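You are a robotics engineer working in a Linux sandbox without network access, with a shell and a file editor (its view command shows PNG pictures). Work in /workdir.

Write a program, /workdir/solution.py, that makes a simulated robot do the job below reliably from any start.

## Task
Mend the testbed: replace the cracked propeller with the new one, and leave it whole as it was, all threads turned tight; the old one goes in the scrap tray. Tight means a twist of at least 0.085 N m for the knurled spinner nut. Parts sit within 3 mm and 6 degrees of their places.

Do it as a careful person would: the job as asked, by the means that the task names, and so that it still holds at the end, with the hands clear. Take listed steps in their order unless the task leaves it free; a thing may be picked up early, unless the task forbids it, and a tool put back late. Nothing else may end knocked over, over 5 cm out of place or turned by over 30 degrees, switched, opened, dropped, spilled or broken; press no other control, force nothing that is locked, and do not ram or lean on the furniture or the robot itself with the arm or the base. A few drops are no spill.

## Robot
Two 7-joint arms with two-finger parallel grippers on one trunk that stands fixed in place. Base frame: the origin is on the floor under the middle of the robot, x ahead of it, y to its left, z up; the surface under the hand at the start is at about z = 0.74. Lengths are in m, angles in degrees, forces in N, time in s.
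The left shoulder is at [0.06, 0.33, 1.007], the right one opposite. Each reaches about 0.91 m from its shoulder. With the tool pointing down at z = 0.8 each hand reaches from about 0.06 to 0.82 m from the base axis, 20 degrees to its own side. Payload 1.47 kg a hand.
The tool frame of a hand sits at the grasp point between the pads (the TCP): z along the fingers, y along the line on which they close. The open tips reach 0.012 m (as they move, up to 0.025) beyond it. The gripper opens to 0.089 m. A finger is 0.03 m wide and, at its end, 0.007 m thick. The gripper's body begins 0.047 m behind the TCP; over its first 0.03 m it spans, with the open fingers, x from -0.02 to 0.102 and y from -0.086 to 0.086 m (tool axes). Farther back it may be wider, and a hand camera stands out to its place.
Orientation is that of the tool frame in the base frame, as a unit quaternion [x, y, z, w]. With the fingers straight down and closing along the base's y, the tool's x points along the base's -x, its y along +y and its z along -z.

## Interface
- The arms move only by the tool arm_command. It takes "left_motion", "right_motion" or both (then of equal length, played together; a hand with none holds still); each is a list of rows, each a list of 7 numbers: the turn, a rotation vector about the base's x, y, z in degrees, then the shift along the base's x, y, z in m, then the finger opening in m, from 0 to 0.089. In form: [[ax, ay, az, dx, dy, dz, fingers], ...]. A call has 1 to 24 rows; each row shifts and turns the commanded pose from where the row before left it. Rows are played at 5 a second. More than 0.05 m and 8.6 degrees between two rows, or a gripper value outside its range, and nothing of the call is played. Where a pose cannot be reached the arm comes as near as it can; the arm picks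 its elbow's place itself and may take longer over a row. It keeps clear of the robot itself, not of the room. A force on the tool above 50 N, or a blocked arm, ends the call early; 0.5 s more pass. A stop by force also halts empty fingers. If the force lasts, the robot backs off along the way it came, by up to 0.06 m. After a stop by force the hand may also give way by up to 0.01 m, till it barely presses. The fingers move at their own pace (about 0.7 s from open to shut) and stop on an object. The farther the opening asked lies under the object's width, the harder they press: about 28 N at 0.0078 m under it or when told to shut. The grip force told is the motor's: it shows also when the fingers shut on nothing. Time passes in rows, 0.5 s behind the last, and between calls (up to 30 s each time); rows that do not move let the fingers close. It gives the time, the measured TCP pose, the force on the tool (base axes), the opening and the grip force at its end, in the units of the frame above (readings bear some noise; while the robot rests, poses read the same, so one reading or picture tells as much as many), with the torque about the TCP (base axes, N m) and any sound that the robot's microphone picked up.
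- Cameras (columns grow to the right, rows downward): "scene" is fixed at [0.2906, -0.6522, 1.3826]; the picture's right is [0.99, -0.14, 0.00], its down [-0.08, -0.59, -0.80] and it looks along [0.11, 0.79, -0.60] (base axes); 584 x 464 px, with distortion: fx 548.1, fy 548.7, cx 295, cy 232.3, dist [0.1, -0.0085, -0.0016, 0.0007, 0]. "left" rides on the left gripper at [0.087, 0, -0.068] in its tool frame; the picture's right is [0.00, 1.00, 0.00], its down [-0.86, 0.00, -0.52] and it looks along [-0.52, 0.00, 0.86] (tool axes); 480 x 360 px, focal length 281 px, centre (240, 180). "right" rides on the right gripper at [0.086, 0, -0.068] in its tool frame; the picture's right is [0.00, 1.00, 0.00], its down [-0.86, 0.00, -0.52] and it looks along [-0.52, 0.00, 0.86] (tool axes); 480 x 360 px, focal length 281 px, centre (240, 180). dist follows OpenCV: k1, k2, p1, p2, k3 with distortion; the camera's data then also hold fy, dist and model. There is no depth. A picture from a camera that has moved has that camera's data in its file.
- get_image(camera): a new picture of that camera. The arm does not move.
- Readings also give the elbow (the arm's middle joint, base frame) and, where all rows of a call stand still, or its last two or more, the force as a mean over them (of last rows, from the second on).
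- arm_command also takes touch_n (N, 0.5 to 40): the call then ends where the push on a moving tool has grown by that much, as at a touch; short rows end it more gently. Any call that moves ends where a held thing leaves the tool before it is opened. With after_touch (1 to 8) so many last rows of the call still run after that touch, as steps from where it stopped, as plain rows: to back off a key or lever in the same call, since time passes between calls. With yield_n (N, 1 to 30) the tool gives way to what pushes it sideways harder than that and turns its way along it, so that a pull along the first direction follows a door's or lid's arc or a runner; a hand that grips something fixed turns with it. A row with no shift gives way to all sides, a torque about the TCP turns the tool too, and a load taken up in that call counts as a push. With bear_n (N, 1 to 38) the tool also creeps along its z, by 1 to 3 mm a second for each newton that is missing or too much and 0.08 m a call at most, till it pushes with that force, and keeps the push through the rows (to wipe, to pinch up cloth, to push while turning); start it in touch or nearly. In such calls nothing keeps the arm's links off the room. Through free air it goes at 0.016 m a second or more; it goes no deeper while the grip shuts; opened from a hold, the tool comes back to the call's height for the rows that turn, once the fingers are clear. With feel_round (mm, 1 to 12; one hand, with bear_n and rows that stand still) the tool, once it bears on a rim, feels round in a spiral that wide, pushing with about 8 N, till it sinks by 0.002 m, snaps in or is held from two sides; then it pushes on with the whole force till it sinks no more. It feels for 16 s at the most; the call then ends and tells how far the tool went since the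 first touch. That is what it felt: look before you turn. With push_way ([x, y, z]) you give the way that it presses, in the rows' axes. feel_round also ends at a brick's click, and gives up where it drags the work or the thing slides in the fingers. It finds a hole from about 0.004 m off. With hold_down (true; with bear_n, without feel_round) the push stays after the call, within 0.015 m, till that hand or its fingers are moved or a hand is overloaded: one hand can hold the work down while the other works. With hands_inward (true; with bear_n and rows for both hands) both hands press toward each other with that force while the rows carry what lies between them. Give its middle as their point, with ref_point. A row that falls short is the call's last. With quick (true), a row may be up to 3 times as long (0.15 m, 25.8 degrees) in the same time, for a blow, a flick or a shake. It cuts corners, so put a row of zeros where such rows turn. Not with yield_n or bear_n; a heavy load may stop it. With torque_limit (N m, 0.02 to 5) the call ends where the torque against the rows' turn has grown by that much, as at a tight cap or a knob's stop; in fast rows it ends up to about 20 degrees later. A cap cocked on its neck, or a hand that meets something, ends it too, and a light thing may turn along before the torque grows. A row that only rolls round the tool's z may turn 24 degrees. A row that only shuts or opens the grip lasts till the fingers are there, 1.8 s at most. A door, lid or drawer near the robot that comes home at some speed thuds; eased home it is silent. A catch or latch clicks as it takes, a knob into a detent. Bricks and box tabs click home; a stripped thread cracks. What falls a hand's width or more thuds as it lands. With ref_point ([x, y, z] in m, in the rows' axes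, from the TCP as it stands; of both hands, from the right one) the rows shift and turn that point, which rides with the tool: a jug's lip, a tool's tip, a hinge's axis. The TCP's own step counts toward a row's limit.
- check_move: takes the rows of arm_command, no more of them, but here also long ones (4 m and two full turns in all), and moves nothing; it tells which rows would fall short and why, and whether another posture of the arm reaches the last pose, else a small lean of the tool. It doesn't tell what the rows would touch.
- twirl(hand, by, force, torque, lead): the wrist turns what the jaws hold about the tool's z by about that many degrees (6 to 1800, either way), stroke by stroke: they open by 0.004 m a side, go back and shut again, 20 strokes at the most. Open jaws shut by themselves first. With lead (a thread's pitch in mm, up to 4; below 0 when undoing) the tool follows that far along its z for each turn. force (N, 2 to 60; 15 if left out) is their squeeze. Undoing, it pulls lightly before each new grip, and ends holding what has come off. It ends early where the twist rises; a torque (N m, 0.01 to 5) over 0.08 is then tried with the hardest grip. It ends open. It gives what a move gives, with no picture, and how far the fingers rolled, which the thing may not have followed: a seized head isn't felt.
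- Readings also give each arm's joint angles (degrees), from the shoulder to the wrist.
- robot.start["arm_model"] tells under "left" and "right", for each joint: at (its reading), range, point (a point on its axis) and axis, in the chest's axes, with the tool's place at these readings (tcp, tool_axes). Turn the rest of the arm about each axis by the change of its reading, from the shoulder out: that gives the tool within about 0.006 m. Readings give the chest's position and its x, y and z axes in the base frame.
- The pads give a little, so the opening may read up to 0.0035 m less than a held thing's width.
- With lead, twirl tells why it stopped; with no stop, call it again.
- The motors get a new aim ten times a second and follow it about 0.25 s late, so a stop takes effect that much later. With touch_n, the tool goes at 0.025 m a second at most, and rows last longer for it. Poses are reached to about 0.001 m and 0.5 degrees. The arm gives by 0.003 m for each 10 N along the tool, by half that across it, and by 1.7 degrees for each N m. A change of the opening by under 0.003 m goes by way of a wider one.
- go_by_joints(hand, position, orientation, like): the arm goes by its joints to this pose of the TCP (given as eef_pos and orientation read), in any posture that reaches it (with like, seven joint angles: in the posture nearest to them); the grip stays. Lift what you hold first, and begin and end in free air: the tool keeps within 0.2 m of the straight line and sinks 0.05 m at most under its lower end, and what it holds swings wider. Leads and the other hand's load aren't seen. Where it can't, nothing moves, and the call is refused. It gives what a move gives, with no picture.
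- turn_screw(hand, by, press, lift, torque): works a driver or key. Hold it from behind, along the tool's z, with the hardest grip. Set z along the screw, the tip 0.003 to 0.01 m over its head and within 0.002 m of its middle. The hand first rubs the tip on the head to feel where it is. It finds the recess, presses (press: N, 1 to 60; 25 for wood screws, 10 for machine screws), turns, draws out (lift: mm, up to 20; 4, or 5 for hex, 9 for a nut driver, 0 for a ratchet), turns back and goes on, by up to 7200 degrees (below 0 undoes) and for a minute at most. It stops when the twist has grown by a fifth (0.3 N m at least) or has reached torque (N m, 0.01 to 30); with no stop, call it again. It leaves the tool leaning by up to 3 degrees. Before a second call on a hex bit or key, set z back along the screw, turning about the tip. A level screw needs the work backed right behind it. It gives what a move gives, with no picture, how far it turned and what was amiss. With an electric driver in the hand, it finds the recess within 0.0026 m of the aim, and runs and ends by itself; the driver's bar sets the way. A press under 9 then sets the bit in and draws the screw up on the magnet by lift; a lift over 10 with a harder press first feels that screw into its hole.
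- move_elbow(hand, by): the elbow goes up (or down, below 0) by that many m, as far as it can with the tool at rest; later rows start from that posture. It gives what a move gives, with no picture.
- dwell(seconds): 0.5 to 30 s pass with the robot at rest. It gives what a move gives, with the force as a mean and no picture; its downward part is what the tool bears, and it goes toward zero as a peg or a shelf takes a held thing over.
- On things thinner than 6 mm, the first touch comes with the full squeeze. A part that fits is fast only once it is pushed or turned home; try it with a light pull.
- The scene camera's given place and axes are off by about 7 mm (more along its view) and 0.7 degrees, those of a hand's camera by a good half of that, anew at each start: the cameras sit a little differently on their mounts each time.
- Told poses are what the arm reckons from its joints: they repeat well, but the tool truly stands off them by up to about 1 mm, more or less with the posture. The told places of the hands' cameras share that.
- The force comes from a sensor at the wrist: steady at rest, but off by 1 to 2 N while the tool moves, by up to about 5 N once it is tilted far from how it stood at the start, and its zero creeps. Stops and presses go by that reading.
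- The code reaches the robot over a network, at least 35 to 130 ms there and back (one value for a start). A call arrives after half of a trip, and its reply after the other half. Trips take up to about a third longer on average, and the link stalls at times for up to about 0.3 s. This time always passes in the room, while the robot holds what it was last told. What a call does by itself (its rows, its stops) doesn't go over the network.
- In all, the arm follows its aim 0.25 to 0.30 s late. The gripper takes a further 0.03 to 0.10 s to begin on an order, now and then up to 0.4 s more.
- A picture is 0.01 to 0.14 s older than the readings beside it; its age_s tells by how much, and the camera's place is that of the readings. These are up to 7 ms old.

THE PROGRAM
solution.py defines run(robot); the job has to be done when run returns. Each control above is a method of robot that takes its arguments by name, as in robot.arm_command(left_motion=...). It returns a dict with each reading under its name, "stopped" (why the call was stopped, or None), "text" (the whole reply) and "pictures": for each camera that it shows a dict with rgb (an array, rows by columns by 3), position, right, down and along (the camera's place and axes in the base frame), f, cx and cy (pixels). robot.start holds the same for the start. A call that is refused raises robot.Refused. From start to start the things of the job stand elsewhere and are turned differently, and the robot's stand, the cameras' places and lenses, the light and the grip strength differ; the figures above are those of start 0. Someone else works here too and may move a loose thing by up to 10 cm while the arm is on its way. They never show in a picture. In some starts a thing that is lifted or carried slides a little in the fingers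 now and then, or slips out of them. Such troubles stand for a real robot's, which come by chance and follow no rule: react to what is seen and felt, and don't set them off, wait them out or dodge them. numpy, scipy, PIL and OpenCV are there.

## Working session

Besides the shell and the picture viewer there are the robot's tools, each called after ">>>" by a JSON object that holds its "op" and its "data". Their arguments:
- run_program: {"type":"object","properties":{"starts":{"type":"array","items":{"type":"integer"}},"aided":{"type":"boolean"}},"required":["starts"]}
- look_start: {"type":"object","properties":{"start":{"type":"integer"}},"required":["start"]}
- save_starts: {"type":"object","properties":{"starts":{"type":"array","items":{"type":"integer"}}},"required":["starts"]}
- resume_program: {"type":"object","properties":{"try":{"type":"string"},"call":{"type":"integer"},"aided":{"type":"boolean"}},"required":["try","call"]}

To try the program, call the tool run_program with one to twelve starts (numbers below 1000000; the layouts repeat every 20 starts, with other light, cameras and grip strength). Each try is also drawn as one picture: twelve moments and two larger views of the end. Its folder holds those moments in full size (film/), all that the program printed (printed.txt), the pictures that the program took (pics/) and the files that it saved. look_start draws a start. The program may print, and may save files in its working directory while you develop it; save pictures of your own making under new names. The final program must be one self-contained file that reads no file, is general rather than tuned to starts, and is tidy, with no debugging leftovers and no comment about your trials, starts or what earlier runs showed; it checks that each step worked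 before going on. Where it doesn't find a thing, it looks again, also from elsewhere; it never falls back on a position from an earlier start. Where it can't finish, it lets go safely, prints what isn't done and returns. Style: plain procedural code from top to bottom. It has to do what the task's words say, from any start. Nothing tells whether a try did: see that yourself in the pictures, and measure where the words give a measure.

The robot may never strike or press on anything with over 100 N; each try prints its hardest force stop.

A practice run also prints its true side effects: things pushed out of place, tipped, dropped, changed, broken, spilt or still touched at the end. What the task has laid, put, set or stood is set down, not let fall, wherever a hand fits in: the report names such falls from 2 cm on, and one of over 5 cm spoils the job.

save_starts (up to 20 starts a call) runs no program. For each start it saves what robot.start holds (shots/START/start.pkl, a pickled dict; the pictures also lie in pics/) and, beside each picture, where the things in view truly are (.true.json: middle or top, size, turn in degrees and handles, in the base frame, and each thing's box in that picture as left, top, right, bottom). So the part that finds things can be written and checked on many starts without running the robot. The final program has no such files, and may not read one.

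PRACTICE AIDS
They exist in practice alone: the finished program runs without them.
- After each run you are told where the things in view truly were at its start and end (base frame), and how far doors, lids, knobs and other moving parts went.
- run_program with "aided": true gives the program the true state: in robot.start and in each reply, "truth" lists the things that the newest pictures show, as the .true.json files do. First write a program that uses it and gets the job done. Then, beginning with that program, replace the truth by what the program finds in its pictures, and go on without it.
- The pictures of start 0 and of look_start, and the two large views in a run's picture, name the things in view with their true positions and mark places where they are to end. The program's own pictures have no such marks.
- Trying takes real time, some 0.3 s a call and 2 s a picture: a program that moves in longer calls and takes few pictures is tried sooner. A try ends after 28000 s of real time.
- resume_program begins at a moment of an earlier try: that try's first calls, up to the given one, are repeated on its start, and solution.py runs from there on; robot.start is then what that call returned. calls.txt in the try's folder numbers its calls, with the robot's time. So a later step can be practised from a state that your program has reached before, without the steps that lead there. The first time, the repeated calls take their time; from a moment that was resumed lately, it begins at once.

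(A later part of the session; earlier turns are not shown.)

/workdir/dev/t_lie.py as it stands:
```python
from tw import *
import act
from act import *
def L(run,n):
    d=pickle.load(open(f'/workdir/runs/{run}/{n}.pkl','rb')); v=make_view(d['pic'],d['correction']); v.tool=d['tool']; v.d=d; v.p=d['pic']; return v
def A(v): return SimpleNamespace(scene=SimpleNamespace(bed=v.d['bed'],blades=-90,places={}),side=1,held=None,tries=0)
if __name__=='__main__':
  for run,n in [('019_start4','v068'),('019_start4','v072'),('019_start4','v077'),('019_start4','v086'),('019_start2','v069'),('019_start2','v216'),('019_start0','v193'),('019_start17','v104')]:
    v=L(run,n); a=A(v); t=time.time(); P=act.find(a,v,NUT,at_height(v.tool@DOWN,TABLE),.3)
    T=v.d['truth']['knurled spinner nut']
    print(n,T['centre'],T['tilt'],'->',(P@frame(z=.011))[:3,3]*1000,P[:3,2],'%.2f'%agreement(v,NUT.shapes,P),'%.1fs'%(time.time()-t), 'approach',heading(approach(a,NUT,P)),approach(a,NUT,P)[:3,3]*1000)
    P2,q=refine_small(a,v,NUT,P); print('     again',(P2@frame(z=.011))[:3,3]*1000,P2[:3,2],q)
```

```bash
cd /workdir; sed -n 1,430p solution.py
```

```text
"""Replace the cracked propeller of the motor testbed.

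The left hand handles guard, nut and washer, the right hand the propellers. Things are found in the
hand cameras by laying their known outlines on the edges of a picture. Poses are 4 x 4 matrices in
the base frame, lengths are in m and angles in degrees; a part's origin is the middle of its foot.
"""
from itertools import product
from types import SimpleNamespace

import cv2
import numpy as np
from numpy.linalg import inv, norm
from scipy.ndimage import gaussian_filter1d
from scipy.optimize import least_squares
from scipy.spatial.transform import Rotation


class Mishap(Exception):
    """A step did not work and may be tried again."""


class Defeat(Exception):
    """The job cannot be finished."""


# ---------------------------------------------------------------- geometry

def nudge(step):
    """The pose given by a shift and a rotation vector."""
    pose = np.eye(4)
    pose[:3, :3] = cv2.Rodrigues(np.radians(np.array(step[3:6], float)))[0]
    pose[:3, 3] = step[:3]
    return pose


def frame(x=0.0, y=0.0, z=0.0, yaw=0.0):
    return nudge([x, y, z, 0, 0, yaw])


def difference(start, goal):
    """Shift and rotation vector, in the outer frame's axes, that lead from one pose to another."""
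    turn = Rotation.from_matrix(goal[:3, :3] @ start[:3, :3].T)
    return goal[:3, 3] - start[:3, 3], turn.as_rotvec(degrees=True)


def mean_pose(poses):
    return poses[0] @ nudge(np.mean([np.r_[difference(np.eye(4), inv(poses[0]) @ pose)] for pose in poses], 0))


def apply(pose, points):
    return points @ pose[:3, :3].T + pose[:3, 3]


def heading(pose):
    return np.degrees(np.arctan2(pose[1, 0], pose[0, 0]))


def tilt(pose):
    return np.degrees(np.arccos(np.clip(pose[2, 2], -1, 1)))


def roll(pose):
    return np.degrees(np.arctan2(pose[2, 1], pose[2, 2]))


def apart(one, other):
    return norm(one[:2, 3] - other[:2, 3])


def wrap(angle, period):
    return (angle + period / 2) % period - period / 2


def at_height(pose, z):
    return frame(z=z - pose[2, 3]) @ pose


def ring(radius, z, x=0.0, y=0.0):
    turn = np.linspace(0, 2 * np.pi, 41)
    return np.c_[x + radius * np.cos(turn), y + radius * np.sin(turn), np.full(41, z)]


def rim(length, width, z, x=0.0, y=0.0):
    circle = np.c_[np.cos(np.arange(0, 2 * np.pi, 0.03)), np.sin(np.arange(0, 2 * np.pi, 0.03))]
    square = circle / np.abs(circle).max(1, keepdims=True)
    return np.c_[square * [length / 2, width / 2] + [x, y], np.full(len(square), z)]


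def turned(*profile):
    return np.vstack([ring(radius, z) for radius, z in profile])


def slab(length, width, radius, *levels):
    return np.vstack([ring(radius, z, i * (length / 2 - radius), j * (width / 2 - radius))
                      for z in levels for i in (-1, 1) for j in (-1, 1)])


# ---------------------------------------------------------------- the things
# A shape is a convex body with the colour weights that are higher inside it (SHINY: any), or a wire with None.
# level: height of the coloured body; period: the turn that leaves a thing alike; proof: the least
# agreement with a picture that counts as seen; floors: what it may stand on; grip: TCP over the
# foot; width, opening: its own and the fingers' there; home: height of its foot on the testbed;
# bulk: points that the hand must keep clear of; toppled: its pose when it has fallen over; wish,
# room: where it is best put down, from the testbed's axis, and the half axes of the oval it needs there.

TABLE, PLATE_TOP, TRAY_FLOOR, BLOCK_TOP, PIN_TOP, SHAFT_TOP = 0.74, 0.75, 0.744, 0.752, 0.803, 0.826
PLATE_WIDTH, WIRE_RADIUS, WIDEST, BLADE_GRIP, BLADE_TWIST = 0.1888, 0.0012, 0.089, 0.038, 19
ROUND = 1
PALE, SHINY = np.ones(3) / 3, np.zeros(3)
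DOWN = np.diag([-1.0, 1, -1, 1])


def tint(hue):
    return np.cos(np.radians(hue - np.array([0, 120, 240])))


def propeller(name, hue, floor):
    blade = np.array([[9, 5.1, 7.4], [18, 7.7, 8], [30, 10.4, 8.4], [45, 9.8, 7.7], [60, 7.9, 7], [70, 5, 6.6],
                      [75.9, 1.6, 5.6], [75.9, -1.5, 5.4], [70, -4.2, 4.4], [60, -5.3, 4.2], [45, -6.1, 3],
                      [30, -6.3, 1.7], [9, -3.5, 2.1]]) / 1000
    return SimpleNamespace(name=name, hue=hue, level=0.0045, period=180, proof=0.38, floors=(TABLE, floor),
                           grip=0.0265, width=0.0144, opening=0.032, home=0.802, bulk=rim(0.152, 0.02, 0.009),
                           wish=frame(-0.11, -0.2), room=(0.036, 0.09),
                           shapes=[(blade, tint(hue)), (blade * [-1, -1, 1], tint(hue))])


FINGERS = [(np.array([(x, side * y, z) for x in (-0.015, 0.015) for y in (0.0463, 0.052) for z in (0, 0.0101)]
                     + [(x, side * 0.044, z) for x in (-0.0135, 0.0135) for z in (-0.02, 0.0095)]), -PALE)
           for side in (-1, 1)]
WIRES = ([ring(0.043, 0.0605), ring(0.07, 0.0605), ring(0.092, 0.042), ring(0.092, 0.022)]
         + [apply(frame(yaw=yaw), np.array([[0.02, 0, 0.0607], [0.081, 0, 0.0607], [0.094, 0, 0.045]]))
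            for yaw in range(0, 360, 45)])
EYELETS = [(ring(0.0052, 0.0017, x, y), None) for x in (-0.063, 0.063) for y in (-0.063, 0.063)]
HUB = turned((0.0072, 0), (0.0072, 0.009))
KNOB = turned((0.012, 0.0646), (0.012, 0.0794), (0.0112, 0.0813), (0.0093, 0.0821))
SPINNER = turned((0.0087, 0.0008), (0.0088, 0.011), (0.0073, 0.016), (0.0052, 0.019), (0.0019, 0.0226))
TROUGH = np.vstack([slab(0.185, 0.08, 0.0085, 0), slab(0.19, 0.085, 0.0085, 0.0218)])

FIXTURES = np.vstack([rim(PLATE_WIDTH, PLATE_WIDTH, 0.01), ring(0.018, 0.06), ring(0.003, 0.086),
                      rim(0.024, 0.052, 0.035, 0, 0.042), rim(0.03, 0.026, 0.02, 0.035, -0.032)]
                     + [ring(0.006, 0.063, x, y) for x in (-0.063, 0.063) for y in (-0.063, 0.063)])
CAGE = np.vstack(WIRES + [KNOB] + [wire for wire, _ in EYELETS])

PLATE = SimpleNamespace(name="testbed", hue=-141, level=0.01, period=90, proof=0.3,
                        shapes=[(slab(PLATE_WIDTH, PLATE_WIDTH, 0.01, 0.0011, 0.01), tint(-141) - PALE / 2)])
TRAY = SimpleNamespace(name="scrap tray", hue=0, level=0.02, period=180, proof=0.4, floors=(TABLE,),
                       bulk=rim(0.19, 0.085, 0.022), shapes=[(TROUGH, tint(0))])
GUARD = SimpleNamespace(name="guard", hue=18, level=0.073, period=90, proof=0.3, floors=(TABLE,),
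                        grip=0.089, width=0.024, opening=0.05, home=0.792, bulk=CAGE,
                        wish=frame(0.02, 0.215), room=(0.098, 0.098),
                        shapes=[(KNOB, tint(18))] + [(wire, None) for wire in WIRES] + EYELETS)
NUT = SimpleNamespace(name="nut", hue=-97, level=0.009, period=ROUND, proof=0.48, floors=(TABLE,),
                      grip=0.0275, width=0.0175, opening=0.034, home=0.819, bulk=SPINNER,
                      wish=frame(-0.14, 0.05), room=(0.037, 0.037), toppled=nudge([0.014, 0, 0.0088, 0, -90, 0]),
                      shapes=[(SPINNER, tint(-80))])
WASHER = SimpleNamespace(name="washer", hue=None, level=0.0082, period=ROUND, proof=0.82, floors=(TABLE,),
                         grip=0.027, width=0.018, opening=0.032, home=0.811, bulk=ring(0.009, 0.0082),
                         wish=frame(-0.14, 0.05), room=(0.037, 0.037), toppled=nudge([0.011, 0, 0.009, 0, -90, 0]),
                         shapes=[(ring(0.009, 0.0082), SHINY), (ring(0.0027, 0.0082), -PALE)])
OLD = propeller("cracked propeller", 47, TRAY_FLOOR)
NEW = propeller("new propeller", 125, BLOCK_TOP)
BLOCK = SimpleNamespace(name="block under the new propeller", bulk=ring(0.016, -0.007))
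LOOSE = (TRAY, BLOCK, GUARD, NUT, WASHER, OLD, NEW)


# ---------------------------------------------------------------- pictures

def balance(rgb):
    """Colours as multiples of the table's, which is the commonest pale colour."""
    some = rgb[::3, ::3].reshape(-1, 3) + 1.0
    cast = np.log(some[:, [0, 2]] / some[:, [1]])
    count, reds, blues = np.histogram2d(*cast.T, 50, [[-0.4, 0.6], [-0.7, 0.3]], weights=some.min(1) ** 2)
    i, j = np.unravel_index(cv2.GaussianBlur(count, (0, 0), 1).argmax(), count.shape)
    table = norm(cast - [reds[i] + 0.01, blues[j] + 0.01], axis=1) < 0.08
    return (rgb / np.percentile(some[table], 75, axis=0)).astype(np.float32)


def make_view(picture, correction):
    told = np.eye(4)
    told[:3, :3] = Rotation.from_matrix(np.array([picture[k] for k in ("right", "down", "along")]).T).as_matrix()
    told[:3, 3] = picture["position"]
    return SimpleNamespace(rgb=balance(picture["rgb"]), told=told, camera=told @ correction, f=picture["f"],
                           centre=np.array([picture["cx"], picture["cy"]]) - 0.5)


def pixels(view, points):
    """Where points, given in the camera's frame, lie in the picture."""
    return points[..., :2] / np.maximum(points[..., 2:], 0.01) * view.f + view.centre


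def plan(view, around, z, span, cell):
    """The picture laid onto a level square: the cells' places and colours, black where out of view."""
    offsets = np.arange(-span, span, cell)
    x, y = np.meshgrid(around[0, 3] + offsets, around[1, 3] + offsets)
    places = np.dstack([x, y, np.full_like(x, z)])
    grid = pixels(view, apply(inv(view.camera), places)).clip(-9, 9999).astype(np.float32)
    return places, cv2.remap(view.rgb, grid, None, cv2.INTER_LINEAR)


def chroma(rgb):
    """Hue and saturation."""
    colour = rgb @ tint(0) + 1j * (rgb @ tint(90))
    return np.angle(colour, deg=True), np.abs(colour) / (rgb.max(-1) + 0.05)


def contour(view, shapes, pose):
    """Points on the outlines and wires, their normals in the picture and their colour weights."""
    points, normals, weights = [], [], []
    for corners, weight in shapes:
        flat = pixels(view, apply(pose, corners))
        if weight is not None:
            order = cv2.convexHull(flat.astype(np.float32), returnPoints=False)[:, 0]
            order = np.r_[order, order[0]]
            corners, flat = corners[order], flat[order]
        sides = np.diff(flat, axis=0)
        arc = np.r_[0, np.cumsum(norm(sides, axis=1))]
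        marks = np.linspace(0, arc[-1], int(np.clip(arc[-1] / 3, 16, 150)), endpoint=False) + 0.3
        index = np.clip(np.searchsorted(arc, marks) - 1, 0, len(sides) - 1)
        points.append(np.column_stack([np.interp(marks, arc, column) for column in corners.T]))
        normals.append(sides[index, ::-1] * [1, -1] / np.diff(arc)[index, None].clip(1e-9))
        weights.append(np.tile(np.full(3, np.nan) if weight is None else weight, (len(marks), 1)))
    return np.vstack(points), np.vstack(normals), np.vstack(weights)


def match(view, shapes, pose, reach):
    """For each contour point the clearest edge or wire within reach (pixels), and how clear it is (0 to 1)."""
    points, normals, weights = contour(view, shapes, pose)
    depth, flat = apply(pose, points)[:, 2:], pixels(view, apply(pose, points))
    along = np.arange(-reach - 8, reach + 8.1, 0.5)
    grid = (flat[:, None] + along[:, None] * normals[:, None]).clip(-9, 9999).astype(np.float32)
    profile = cv2.remap(view.rgb, grid, None, cv2.INTER_LINEAR, borderMode=cv2.BORDER_REPLICATE)
    slope = gaussian_filter1d(profile, 1.6, axis=1, order=1)
    rows, middle = np.arange(len(flat))[:, None], np.flatnonzero(np.abs(along) <= reach + 0.5)
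    half = np.rint(2 * WIRE_RADIUS * view.f / depth.clip(0.06)).astype(int).clip(3, 12)
    change = norm(slope, axis=2)
    wire = np.minimum(change[rows, middle - half], change[rows, middle + half])
    edge = -np.einsum("ntc,nc->nt", slope[:, middle], weights)
    response = np.select([np.isnan(weights[:, :1]), weights.any(1)[:, None]], [wire, edge], change[:, middle] / 1.7)
    best = response[:, 1:-1].argmax(1)
    before, peak, after = response[rows, best[:, None] + np.arange(3)].T
    best = best + np.clip((after - before) / np.maximum(4 * peak - 2 * before - 2 * after, 1e-9), -0.5, 0.5)
    in_view = (np.abs(flat - view.centre) < view.centre - 3).all(1)
    return points, normals, flat, best / 2 - reach, np.clip(40 * peak - 0.2, 0, 1) * in_view


def solve(terms, spread, reaches):
    """The parameters, of the given prior spread, that lay each (view, shapes, placing) on its edges."""
    free = np.diag(spread)[:, np.array(spread) > 0]
    scaled = np.zeros(free.shape[1])
    for reach in reaches:
        matches = [match(view, shapes, placing(free @ scaled), reach) for view, shapes, placing in terms]

        def misses(trial):
            costs = [trial]
            for (view, _, placing), (points, normals, flat, offset, clear) in zip(terms, matches):
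                shift = pixels(view, apply(placing(free @ trial), points)) - flat
                miss = ((shift * normals).sum(1) - offset) * 4 / reach
                costs.append(np.sign(miss) * np.sqrt(clear * np.log1p(miss ** 2)))
            return np.concatenate(costs)

        scaled = least_squares(misses, scaled, max_nfev=8).x
    return free @ scaled


def agreement(view, shapes, pose):
    """The share of the contour that lies on a clear edge or wire."""
    *_, offset, clear = match(view, shapes, inv(view.camera) @ pose, 3)
    return np.mean(clear * np.exp(-(offset / 1.5) ** 2))


def fit(view, shapes, guesses, spread, reaches=(6, 3, 2)):
    """Refine each guess within the spread (in the part's axes); the best pose and its agreement."""
    poses = []
    for guess in guesses:
        seen = inv(view.camera) @ guess
        poses.append(guess @ nudge(solve([(view, shapes, lambda step: seen @ nudge(step))], spread, reaches)))
    shares = [agreement(view, shapes, pose) for pose in poses]
    return poses[np.argmax(shares)], max(shares)


def spot(view, part, around, z, span):
    """Rough poses of the likeliest patches, by colour and footprint, for a part whose foot is at z."""
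    bodies = [corners for corners, weight in part.shapes if weight is not None]
    size = max(norm(corners[:, :2], axis=1).max() for corners in bodies)
    cell = 0.002 if size > 0.05 else 0.001
    places, rgb = plan(view, around, z + part.level, span + size, cell)
    hue, saturation = chroma(rgb)
    half = int(size / cell) + 6
    scores, yaws = [], range(0, part.period, 5)
    for yaw in yaws:
        prints = np.zeros((len(bodies), 2 * half + 1, 2 * half + 1), np.float32)
        for canvas, corners in zip(prints, bodies):
            outline = np.rint(apply(frame(yaw=yaw), corners)[:, :2] / cell * (0.85 if size < 0.05 else 1)) + half
            cv2.fillConvexPoly(canvas, cv2.convexHull(outline.astype(np.int32)), 1)
        if part.hue is None:
            face, hole = prints[0] - cv2.dilate(prints[1], np.ones((3, 3))), prints[1]
            pale = np.log(rgb.min(2) + 0.1)
            mean, square, centre = (cv2.filter2D(image, -1, kernel / kernel.sum())
                                    for image, kernel in ((pale, face), (pale ** 2, face), (pale, hole)))
            scores.append(mean - centre - 2 * np.sqrt(np.abs(square - mean ** 2)) + 0.3)
        else:
            body = prints.max(0)
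            border = cv2.dilate(body, np.ones((11, 11))) - cv2.dilate(body, np.ones((5, 5)))
            coloured = (np.abs(wrap(hue - part.hue, 360)) < 13) & (saturation > 0.2)
            scores.append(cv2.filter2D(coloured.astype(np.float32), -1, body / body.sum() - border / border.sum()))
    best = np.max(scores, 0)
    rows, columns = np.nonzero((best == cv2.dilate(best, np.ones((half, half)))) & (best > 0.25))
    return [frame(*places[i, j, :2], z, yaws[np.argmax([score[i, j] for score in scores])])
            for i, j in sorted(zip(rows, columns), key=lambda cell: -best[cell])[:4]]


# ---------------------------------------------------------------- moving
# An arm keeps its commanded pose (aim), the part that it holds, that part's pose in the tool's frame
# (hold), the openings that show it is still there (widths) and the poses at which a grasp went wrong
# (balked). Both arms share the scene: the testbed's pose (bed), the turn of its propeller (blades),
# where each part was last seen (places) and where the guard can be put down.
# A hand works with its camera looking outward, a quarter turn to its own side, where the wrist is free.

CRUISE, CARRY, WRIST_MIDDLE = 0.92, 0.843, 140


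def make_arm(robot, scene, name, side):
    arm = SimpleNamespace(robot=robot, scene=scene, name=name, side=side, reading=robot.start, opening=WIDEST,
                          held=None, hold=None, widths=None, mark=None, mount=None, correction=np.eye(4), balked=[])
    arm.aim = measured(arm)
    return arm


def measured(arm):
    pose = frame(*arm.reading[arm.name + "_eef_pos"])
    pose[:3, :3] = Rotation.from_quat(arm.reading[arm.name + "_orientation"]).as_matrix()
    return pose


def call(arm, control, **arguments):
    """Use one of the robot's controls; why it stopped early, if it did."""
    arm.reading = getattr(arm.robot, control)(**arguments)
    return arm.reading["stopped"] or ""


def row(arm, shift, turn):
    return [float(value) for value in (*turn, *shift, arm.opening)]


def play(arm, shift, turn, count, **options):
    """Spread a shift and a turn over so many rows."""
    rows = [row(arm, np.divide(shift, count), np.divide(turn, count))] * count
    for done in range(0, count, 24):
        stop = call(arm, "arm_command", **{arm.name + "_motion": rows[done:done + 24]}, **options)
        if stop:
            return stop
    return ""


def grip(arm, opening):
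    arm.opening = opening
    play(arm, np.zeros(3), np.zeros(3), 1)


def gripping(arm):
    return arm.widths[0] < arm.reading[arm.name + "_grip_width"] < arm.widths[1]


def plumb(tool):
    """The tool's pose, swung about its closing line till it points down."""
    return frame(*tool[:3, 3], heading(tool @ frame(yaw=90)) - 90) @ DOWN


def swing(arm, tool):
    """How far the hand is turned toward its own side, counted within the wrist's range."""
    return (arm.side * heading(plumb(tool) @ DOWN) + 35) % 360 - 35


def unwind(arm, goal):
    """Roll the long way round where the short way would wind the wrist up."""
    yaw = difference(arm.aim, goal)[1][2]
    wound = arm.reading[arm.name + "_joint angles"][6] + WRIST_MIDDLE + arm.side * yaw
    turns = round((swing(arm, goal) - wound) / 360)
    if abs(yaw) > 20 and turns:
        yaw += arm.side * 360 * turns
        if play(arm, np.zeros(3), [0, 0, yaw], int(abs(yaw) / 20) + 1):
            raise Mishap("the wrist was stopped")
        arm.aim = arm.aim @ frame(yaw=-yaw)


def move(arm, goal, pace=0.04, touch=None):
    """Go straight to a pose; with touch (N), stop at a contact and tell whether there was one."""
    unwind(arm, goal)
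    shift, turn = difference(arm.aim, goal)
    count = int(max(norm(shift) / (min(pace, 0.012) if arm.held else pace), norm(turn) / 8)) + 1
    stop = play(arm, shift, turn, count, **({"touch_n": touch} if touch else {}))
    left, skew = difference(measured(arm), goal)
    if arm.held and not gripping(arm):
        raise Mishap(f"the {arm.held.name} has slipped out")
    if touch and "as much as was asked" in stop:
        arm.aim = frame(*-shift * (left @ shift) / max(shift @ shift, 1e-9)) @ goal
        return True
    if stop or norm(left) > 0.004 or norm(skew) > 2.5:
        arm.aim = measured(arm)
        raise Mishap(f"the {arm.name} hand did not get there: {stop or 'out of reach'}")
    arm.aim = goal
    return False


def ease(arm, goal, touch=8):
    """Go slowly along a way that ought to be free."""
    if move(arm, goal, pace=0.005, touch=touch):
        raise Mishap(f"the {arm.name} hand met something on its way")


def travel(arm, goal):
    """Rise clear of the work if the way is long, go across, and come down with care."""
    shift, turn = difference(arm.aim, goal)
    far = norm(shift[:2]) > 0.01 or norm(turn) > 10
    clear = CARRY + arm.held.grip if arm.held else CRUISE
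    if far and arm.aim[2, 3] < clear - 0.002:
        move(arm, at_height(arm.aim, clear), pace=0.015)
    above = at_height(goal, max(goal[2, 3], min(arm.aim[2, 3], CRUISE + 0.02)))
    if far and max(tilt(arm.aim @ DOWN), tilt(goal @ DOWN)) > 8:
        move(arm, plumb(arm.aim))
        move(arm, plumb(above))
    if above[2, 3] > goal[2, 3] + 0.002:
        move(arm, above)
        ease(arm, goal)
    else:
        move(arm, goal)


def outward(arm, place, z, back=0.0):
    """The tool's pose at a height over a place, drawn back so that the camera sees more of it."""
```

```bash
cd /workdir; cat > /tmp/mont.py <<'E'
import sys, cv2, numpy as np
d=sys.argv[1]; out=sys.argv[2]; names=sys.argv[3:]
ims=[]
for n in names:
    im=cv2.imread(f'{d}/pics/{n}.png'); im=cv2.resize(im,(400,300))
    cv2.putText(im,n,(5,20),0,0.6,(0,255,255),2); ims.append(im)
while len(ims)%4: ims.append(np.zeros_like(ims[0]))
cv2.imwrite(out,np.vstack([np.hstack(ims[i:i+4]) for i in range(0,len(ims),4)]))
E
python3 /tmp/mont.py runs/044_start1008 /workdir/dev/m1008.png 147_left 244_left 248_left 255_left 259_left 266_left 271_left 274_left 277_left 280_left 283_left 286_left 293_left 297_left 300_left 303_left 306_left 311_left 316_left 322_left
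python3 /tmp/mont.py runs/044_start1002 /workdir/dev/m1002.png 280_left 284_left 291_left 295_left 299_left 303_left 309_left 313_left 318_left 322_left 019_left 037_left
sed -n 210,292p runs/044_start1008/calls.txt | awk '{printf "%s %s %s | ", $1,$2,substr($4,1,5)}'
```

```text
210 492.4 arm_c | 211 493.8 arm_c | 212 494.8 dwell | 213 494.9 get_i | 214 495.9 arm_c | 215 498.3 arm_c | 216 499.4 dwell | 217 499.4 get_i | 218 500.7 arm_c | 219 502.1 arm_c | 220 504.3 arm_c | 221 507.9 arm_c | 222 509.0 dwell | 223 509.0 get_i | 224 509.9 arm_c | 225 511.1 arm_c | 226 512.2 dwell | 227 512.2 get_i | 228 513.1 arm_c | 229 515.0 arm_c | 230 521.1 arm_c | 231 522.1 arm_c | 232 523.0 arm_c | 233 524.0 dwell | 234 524.1 get_i | 235 526.0 arm_c | 236 527.6 arm_c | 237 528.7 dwell | 238 528.7 get_i | 239 531.9 arm_c | 240 533.0 dwell | 241 533.0 get_i | 242 536.4 arm_c | 243 537.5 dwell | 244 537.6 get_i | 245 540.7 arm_c | 246 541.8 dwell | 247 541.9 get_i | 248 548.0 arm_c | 249 549.0 dwell | 250 549.1 get_i | 251 553.4 arm_c | 252 554.5 dwell | 253 554.5 get_i | 254 558.3 dwell | 255 559.6 arm_c | 256 561.8 arm_c | 257 565.2 arm_c | 258 566.3 dwell | 259 566.4 get_i | 260 569.4 arm_c | 261 570.6 arm_c | 262 571.6 dwell | 263 571.7 get_i | 264 574.1 arm_c | 265 575.2 dwell | 266 575.3 get_i | 267 579.3 arm_c | 268 580.4 dwell | 269 580.4 get_i | 270 583.1 arm_c | 271 584.1 dwell | 272 584.2 get_i | 273 588.0 arm_c | 274 589.8 arm_c | 275 590.8 dwell | 276 590.9 get_i | 277 595.2 arm_c | 278 598.5 arm_c | 279 600.9 arm_c | 280 601.9 dwell | 281 602.0 get_i | 282 604.6 dwell | 283 606.0 arm_c | 284 609.2 arm_c | 285 610.6 arm_c | 286 611.6 dwell | 287 611.7 get_i | 288 612.6 arm_c | 289 613.4 arm_c | 290 615.8 arm_c | 291 616.9 dwell | 292 616.9 get_i | 
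```

View /workdir/dev/m1008.png

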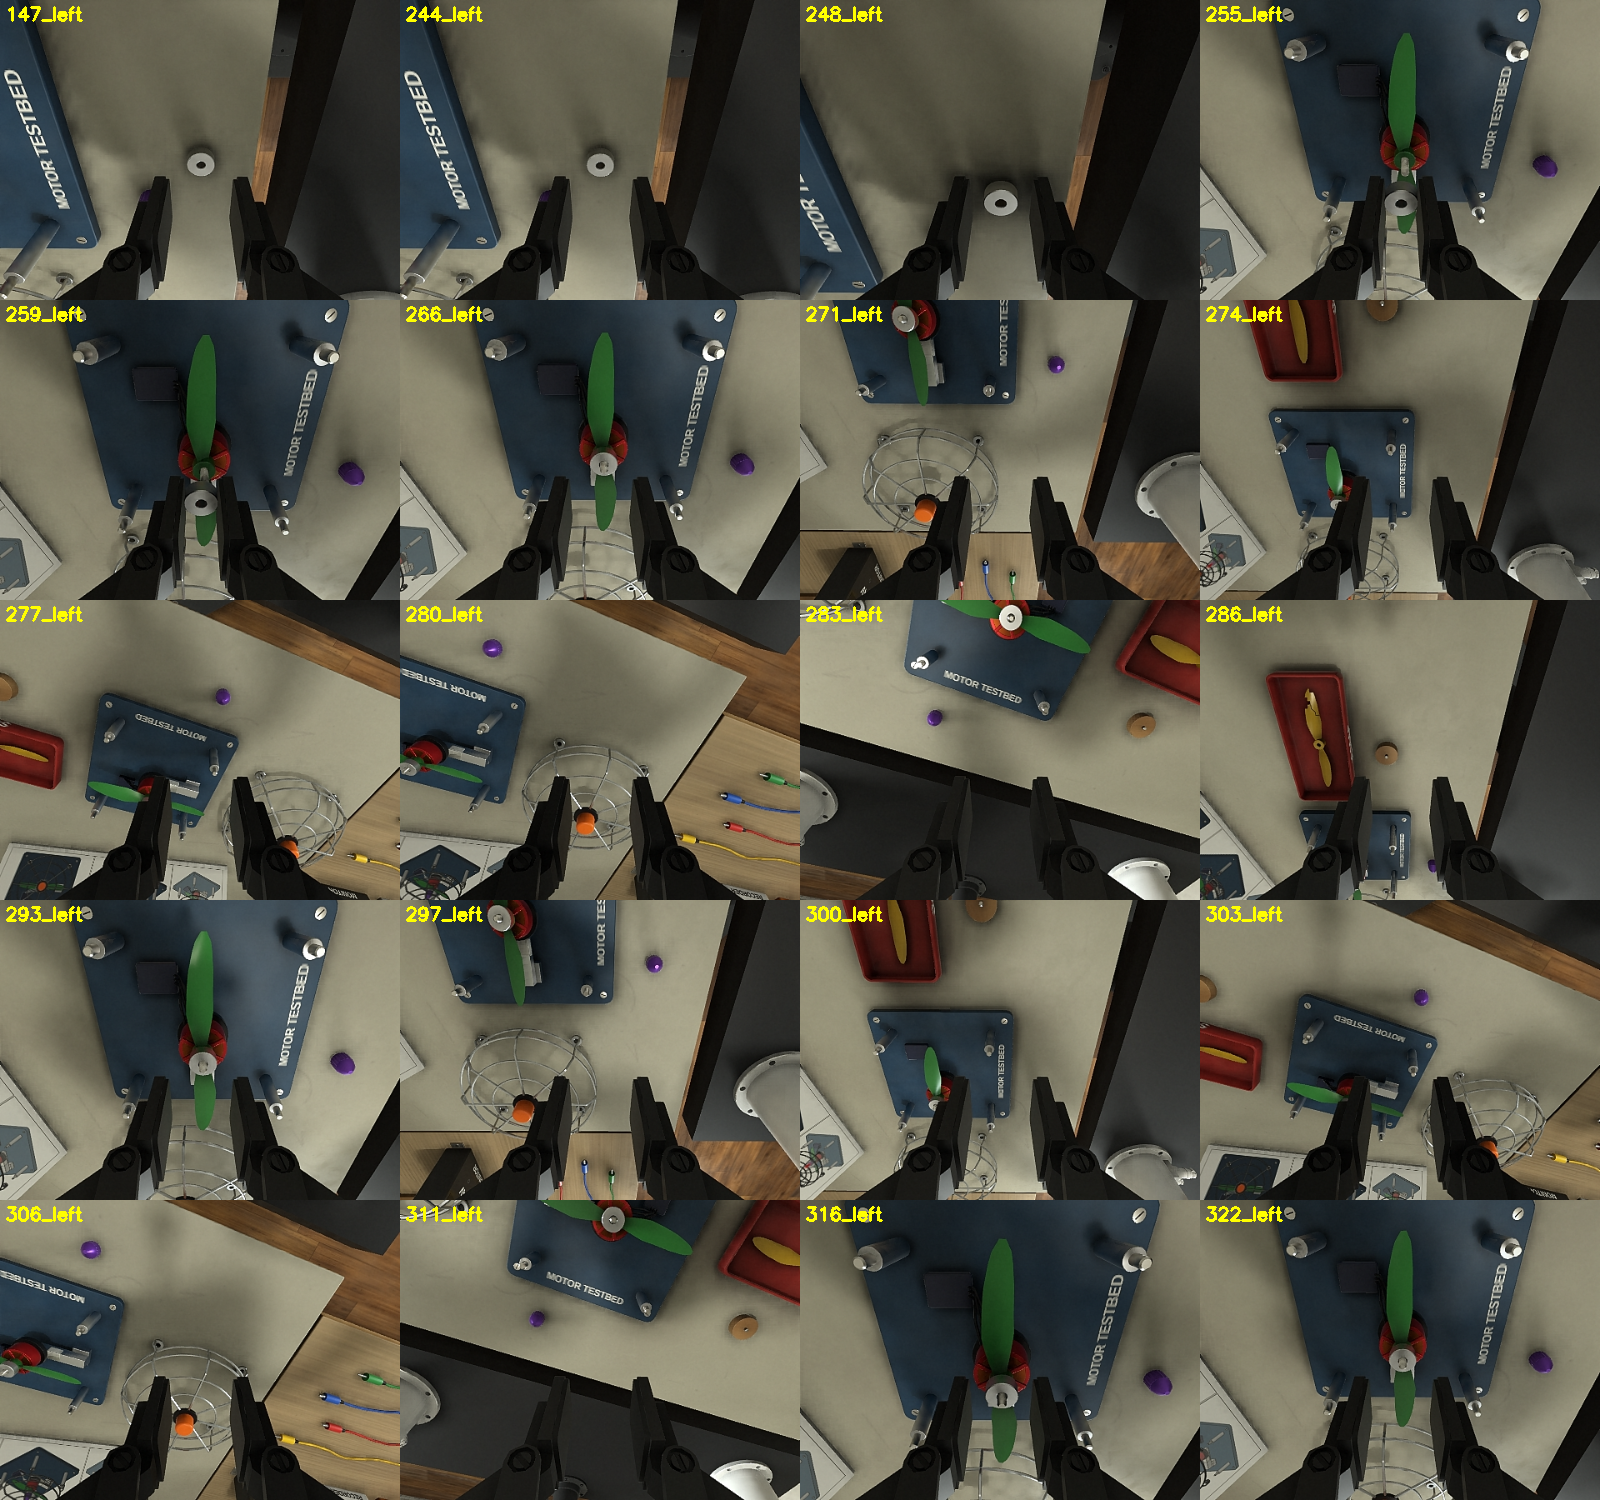

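View /workdir/dev/m1002.png

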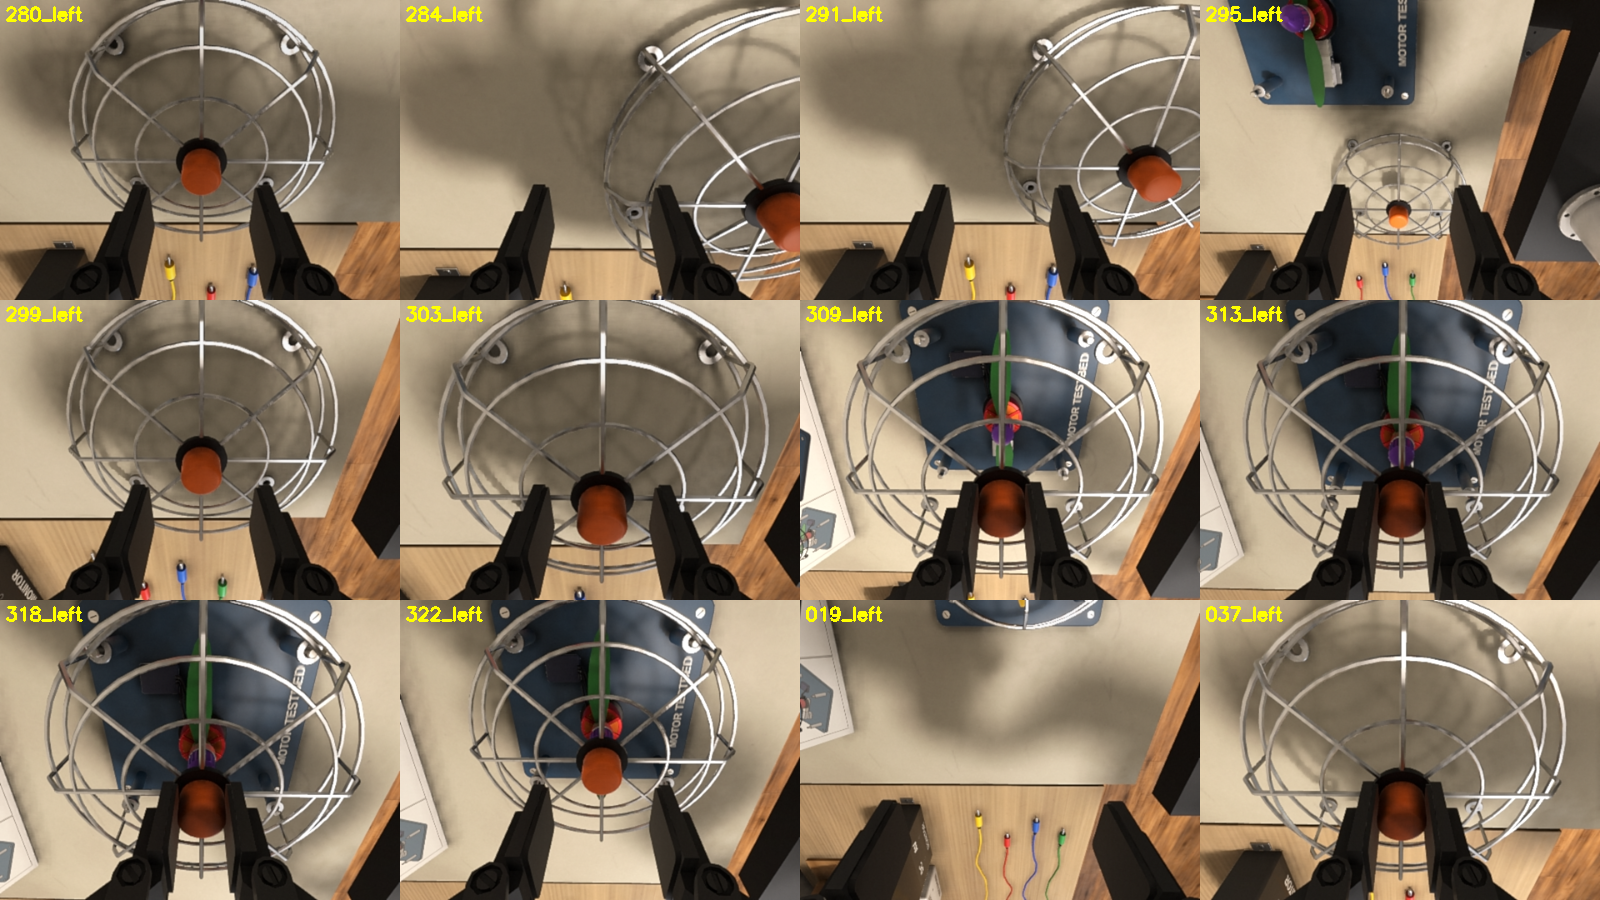

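```bash
cd /workdir/dev; ls -t | head -60; cat build.py; cat ../runs/044_start1008/pics/266_left.json
```

```text
m1002.png
m1008.png
final_v6.py
see_v6.py
act_v6.py
act.py
see.py
t_nut3.py
t_nut2.py
t_nut.py
t_margin.py
t_cal4.py
t_start.py
calonly.py
t_cal3.py
t_cal2.py
see_v5.py
act_v5.py
t_turn.py
t_cal.py
verdict.py
t_pull.py
args.py
t_side2.py
short.sh
ed.py
t_prop.py
debug.py
t_side.py
act_v4.py
see_v4.py
sumry.py
t_reg.py
see_v3.py
t_crookp.py
t_crook.py
drop_prop.py
drop_big.py
act_v3.py
slips.py
drop_nut.py
act_v2.py
t_wash.py
t_free.py
t_lie.py
act_v1.py
t_act2.py
t_g.py
t_act.py
build.py
see_v0.py
t_first.py
t_hand.py
t_find.py
tw.py
fit_rest.py
fit_guard.py
cal1.pkl
fit_fingers.py
dw.py
import sys
D='/workdir/dev/'
s=open(D+'see.py').read().rstrip('\n')+'\n\n\n'+open(D+'act.py').read().split('\n',1)[1]
if len(sys.argv)>1:
    s+=open(D+'debug.py').read()
    for f in sys.argv[2:]: s+=open(D+f).read()
open('/workdir/solution.py','w').write(s)
print(len(s.split('\n')),'lines; longest',max(map(len,s.split('\n'))))
{"position": [0.4146, 0.0145, 0.9407], "right": [-1.0, 0.0006, 0.0048], "down": [0.003, 0.8563, 0.5165], "along": [-0.0038, 0.5165, -0.8563], "f": 281.4, "cx": 240.0, "cy": 180.0, "age_s": 0.036}
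```

```bash
cd /workdir/dev; cat t_margin.py; echo ------; cat t_nut3.py; echo -----; cat debug.py; echo ----; cat t_wash.py; nproc
```

```text
from t_lie import *
import re,sys,collections
from multiprocessing import Pool
P={p.name:p for p in LOOSE}
def one(f):
    run=f.split('/')[-2]; out=[]
    for l in open(f):
        m=re.search(r'find (v\d+) (.*?) \((\S+) (\S+) (\S+) y(\S+) t(\S+)\).* q (\S+)',l)
        if m and float(m[7])<5:
            part=P[m[2]]; pose=frame(*map(float,m.group(3,4,5,6))); v=L(run,m[1]); a=A(v); q=float(m[8])
            if part.period==ROUND: q=refine_small(a,v,part,pose)[1]
            out.append(('find '+part.name+(' mounted' if mounted(a,pose) else ''),part.proof,q,run[9:]+m[1]))
        m=re.search(r'hand (v\d+) (.*?) d .* q (\S+)',l)
        if m and P[m[2]].period!=ROUND: out.append(('hand '+m[2],P[m[2]].proof,float(m[3]),run[9:]+m[1]))
        m=re.search(r'find (v\d+) (.*?) None',l)
        if m: out.append(('none '+m[2],0,0,run[9:]+m[1]))
    return out
if __name__=='__main__':
    R=collections.defaultdict(list)
    for o in Pool(2).map(one,sorted(f for g in sys.argv[1:] for f in glob.glob('/workdir/runs/'+g+'/out.txt'))):
        for k,p,q,n in o: R[k,p].append((round(float(q),2),n))
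    for k in sorted(R): a=sorted(R[k]); print(k,len(a),'median',a[len(a)//2][0],a[:4])
------
from t_lie import *
import re
W={'-97':tint(-97),'-80':tint(-80)}
D={k:[] for k in W}
for f in sorted(f for g in ('036_*','043_*','028_*') for f in glob.glob('/workdir/runs/'+g+'/out.txt')):
    run=f.split('/')[-2]; mark={}; hold=None
    for l in open(f):
        m=re.search(r'hand (v\d+) nut d',l)
        if not m: continue
        v=L(run,m[1]); T=v.d['truth'].get('knurled spinner nut')
        H=v.d['hold'] if v.d['held']=='nut' else DOWN@frame(z=-NUT.grip)
        for k,w in W.items():
            NUT.shapes=[(SPINNER,w)]; p,q=in_hand(v,NUT,H)
            if v.d['held']!='nut': mark[k]=p[2,3]
            else: D[k].append((round((p[2,3]-mark[k])*1000,1),run[9:]+m[1]))
for k in D: a=sorted(D[k]); print(k,len(a),np.std([x[0] for x in a]),a[:4],a[-4:])
-----


# ================================================================ DEBUG TAIL
import pickle as _pickle, builtins as _b, time as _time, traceback as _tb
np.set_printoptions(suppress=True, precision=1, linewidth=200)
_S = {'n': 0, 'truth': {}, 'clock': 0}
_NAME = {'guard': 'wire guard', 'nut': 'knurled spinner nut', 'washer': 'thick washer'}
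def _log(*a):
    with open('out.txt', 'a') as f: _b.print('%6.1f' % _S['clock'], *a, file=f)
def print(*a):
    _log('PRINT', *a); _b.print(*a)
class _Rec:
    def __init__(self, robot): self.robot = robot; self.start = robot.start; self.Refused = robot.Refused
    def __getattr__(self, name):
        def call(**kw):
            r = getattr(self.robot, name)(**kw); _S['n'] += 1
            _S['clock'] = r.get('clock', _S['clock'])
            _S['truth'] = {**_S['truth'], **{t['name']: t for t in r.get('truth', [])}}
            h = kw.get('hand') or ('left' if 'left_motion' in kw else 'right')
            extra = [l.replace("the force on the tool changed by as much as was asked; the commanded pose now lies on the row's line, as far along as the tool got", 'touch') for l in r.get('text', '').split('\n') if l and not l.startswith(('left_', 'right_', 'chest', 'clock', 'left joints', 'right joints'))]
            if name == 'check_move': _log('   check', extra)
            elif extra and name != 'get_image':
                _log('   #%d' % _S['n'], name, r[h + '_eef_pos'], 'w', r[h + '_grip_width'], 'F', r[h + '_ft_force'], [e[:170] for e in extra], [round(a) for a in r[h + '_joint angles']] if name == 'twirl' else '')
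            if name == 'get_image': _S['pic'] = r['pictures'][kw['camera']]
            return r
        return call
def _true(part):
    t = _S['truth'].get(_NAME.get(part.name, part.name))
    return t and frame(*t['centre'][:2], t['foot_top_z'][0], t['yaw'])
_HALF = {'guard': 0.041, 'nut': 0.011, 'washer': 0.004, 'scrap tray': 0.011}
def _p(pose, part=None):
    if pose is None: return 'None'
    s = '(%.4f %.4f %.4f y%.1f t%.1f)' % (*pose[:3, 3], heading(pose), tilt(pose))
    T = part and _true(part)
    t = part and _S['truth'].get(_NAME.get(part.name, part.name))
    if T is not None: s += ' err %s y%.1f' % (((pose @ frame(z=_HALF.get(part.name, 0.0045)))[:3, 3] - t['centre']) * 1000, wrap(heading(pose) - heading(T), part.period))
    if t and t['tilt'] > 3: s += ' TRUE t%s' % t['tilt']
    return s
_fit = fit
def fit(*a, **k):
    r = _fit(*a, **k); _S['share'] = r[1]; return r
_look = look
def look(arm):
    v = _look(arm); n = 'v%03d' % _S['n']; _S['view'] = n
    _pickle.dump(dict(pic=_S['pic'], correction=arm.correction, tool=v.tool, bed=arm.scene.bed, hold=arm.hold, held=arm.held and arm.held.name, hand=arm.name, truth=_S['truth']), open(n + '.pkl', 'wb'))
    cv2.imwrite(n + '.png', _S['pic']['rgb'][..., ::-1])
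    return v
_find = find
def find(arm, view, part, *a):
    t = _time.process_time(); r = _find(arm, view, part, *a)
    _S['share'] = 0 if r is None else agreement(view, part.shapes, r)
    _log('   find', _S['view'], part.name, _p(r, part), 'q %.2f' % _S['share'], '%.1fs' % (_time.process_time() - t)); return r
_find_axis = find_axis
def find_axis(arm, view):
    _find_axis(arm, view); _log('   axis', _S['view'], _p(arm.scene.bed), 'q %.2f' % _S['share'])
_in_hand = in_hand
def in_hand(view, part, hold):
    r = _in_hand(view, part, hold); d, a = difference(hold, r[0])
    _log('   hand', _S['view'], part.name, 'd', d * 1000, a, 'q %.2f' % r[1], _p(view.tool @ r[0], part)); return r
def _trace(name):
    f = globals()[name]
    def g(arm, *a):
        _log('#%d' % _S['n'], name, arm.name, *[getattr(x, 'name', '') for x in a])
        r = f(arm, *a)
        if name in ('find_testbed', 'reachable'): _log('   ->', _p(r))
        if name == 'free_spots': _log('   ->', (inv(arm.scene.bed) @ r[0])[:2, 3] * 1000, len(r), np.min([(inv(arm.scene.bed) @ q)[:2, 3] for q in r], 0) * 1000, np.max([(inv(arm.scene.bed) @ q)[:2, 3] for q in r], 0) * 1000)
        if name in ('sits', 'in_tray'): _log('   ->', r)
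        if name == 'calibrate': _log('   ->', _p(arm.scene.bed), np.r_[difference(np.eye(4), arm.correction)] * [1000, 1000, 1000, 1, 1, 1])
        return r
    globals()[name] = g
for _n in 'find_testbed calibrate free_spots search grasp set_down insert reachable screw_on recover let_go withdraw give_up'.split(): _trace(_n)
_run = run
def run(robot):
    try: _run(_Rec(robot))
    except Exception:
        _log(_tb.format_exc()); raise
_approach = approach
def approach(arm, part, pose):
    r = _approach(arm, part, pose)
    if part not in (TRAY, GUARD) and not mounted(arm, pose):
        key = (round(heading(r)), round(clearance(arm, part, r @ frame(z=part.grip) @ DOWN) * 1000), round(apart(r, pose @ frame(z=part.level)) * 1000))
        if key != _S.get('way') and (key[0] != 90 or key[1] < 8): _log('   way yaw %d room %d off %d' % key)
        _S['way'] = key
    return r
_move = move
def move(arm, goal, *a, **k):
    try: return _move(arm, goal, *a, **k)
    except Mishap as e:
        if 'get there' in str(e):
            d, t = difference(measured(arm), goal); _log('   miss', d * 1000, t, 'F', arm.reading[arm.name + '_ft_force'], 'goal', _p(goal @ DOWN), [round(x) for x in arm.reading[arm.name + '_joint angles']])
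        raise
_refine_fallen = refine_fallen
_grasp2 = grasp
def grasp(arm, part):
    _grasp2(arm, part)
    if arm.widths is PINCHED: _log('   PINCH w', arm.reading[arm.name + '_grip_width'], _p(arm.aim @ arm.hold, part), 'hold', arm.hold[:3, 3] * 1000)
----
from t_lie import *
import glob,os,re
rows=[]
for f in sorted(glob.glob('../runs/02[12]_start*/v*.pkl')):
    run,n=f.split('/')[2],os.path.basename(f)[:-4]
    d=pickle.load(open(f,'rb'))
    if d['bed'] is None or d['held'] or apart(d['tool'],d['bed'])>0.02 or d['tool'][2,3]>0.9 or d['tool'][2,3]<0.855: continue
    v=L(run,n); a=A(v); T=d['truth']
    on=lambda k: k in T and norm(np.array(T[k]['centre'][:2])-d['bed'][:2,3])<0.01
    if on('wire guard'): continue
    S=seat(a,WASHER)
    hs=[frame(z=l)@S for l in (0,.004,.008,.012)]
    p,q=fit(v,WASHER.shapes,hs,[0.0002,0.0002,0.003,0,0,0]); p1,q1=fit(v,WASHER.shapes[:1],hs,[0.0002,0.0002,0.003,0,0,0])
    pn,qn=refine_small(a,v,NUT,seat(a,NUT))
    print(run,n,d['hand'],'W' if on('thick washer') else '-','N' if on('knurled spinner nut') else '-','both %.2f z%+.1f  outer %.2f z%+.1f  nut %.2f z%+.1f'%(q,(p[2,3]-.811)*1e3,q1,(p1[2,3]-.811)*1e3,qn,(pn[2,3]-.819)*1e3))
2
```

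>>> {"op": "save_starts", "data": {"starts": [1000,1001,1002,1003,1004,1005,1006,1007,1008,1009]}}

```text
shots/1000: start.pkl, pics/000_scene.true.json, pics/000_right.true.json, pics/000_left.true.json
shots/1001: start.pkl, pics/000_scene.true.json, pics/000_right.true.json, pics/000_left.true.json
shots/1002: start.pkl, pics/000_scene.true.json, pics/000_right.true.json, pics/000_left.true.json
shots/1003: start.pkl, pics/000_scene.true.json, pics/000_right.true.json, pics/000_left.true.json
shots/1004: start.pkl, pics/000_scene.true.json, pics/000_right.true.json, pics/000_left.true.json
shots/1005: start.pkl, pics/000_scene.true.json, pics/000_right.true.json, pics/000_left.true.json
shots/1006: start.pkl, pics/000_scene.true.json, pics/000_right.true.json, pics/000_left.true.json
shots/1007: start.pkl, pics/000_scene.true.json, pics/000_right.true.json, pics/000_left.true.json
shots/1008: start.pkl, pics/000_scene.true.json, pics/000_right.true.json, pics/000_left.true.json
shots/1009: start.pkl, pics/000_scene.true.json, pics/000_right.true.json, pics/000_left.true.json
```

```bash
cd /workdir/dev; cat t_lie.py | head -40; ls ../runs | sed 's/_start.*//' | sort | uniq -c | tr '\n' ' '; ls ../runs/*/out.txt | wc -l
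```

```text
from tw import *
import act
from act import *
def L(run,n):
    d=pickle.load(open(f'/workdir/runs/{run}/{n}.pkl','rb')); v=make_view(d['pic'],d['correction']); v.tool=d['tool']; v.d=d; v.p=d['pic']; return v
def A(v): return SimpleNamespace(scene=SimpleNamespace(bed=v.d['bed'],blades=-90,places={}),side=1,held=None,tries=0)
if __name__=='__main__':
  for run,n in [('019_start4','v068'),('019_start4','v072'),('019_start4','v077'),('019_start4','v086'),('019_start2','v069'),('019_start2','v216'),('019_start0','v193'),('019_start17','v104')]:
    v=L(run,n); a=A(v); t=time.time(); P=act.find(a,v,NUT,at_height(v.tool@DOWN,TABLE),.3)
    T=v.d['truth']['knurled spinner nut']
    print(n,T['centre'],T['tilt'],'->',(P@frame(z=.011))[:3,3]*1000,P[:3,2],'%.2f'%agreement(v,NUT.shapes,P),'%.1fs'%(time.time()-t), 'approach',heading(approach(a,NUT,P)),approach(a,NUT,P)[:3,3]*1000)
    P2,q=refine_small(a,v,NUT,P); print('     again',(P2@frame(z=.011))[:3,3]*1000,P2[:3,2],q)
      1 002       1 003       1 004       1 005       1 006       1 007       1 008       1 009       1 010       1 011       1 012       1 013       1 014       1 015       2 016       1 017       6 018       4 019       1 020       4 021       8 022       1 023       8 024       8 025      12 026      12 027       4 028       6 029       1 030       1 031       1 032       1 033       6 034       1 035      10 036      12 038      12 043      10 044 118
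```

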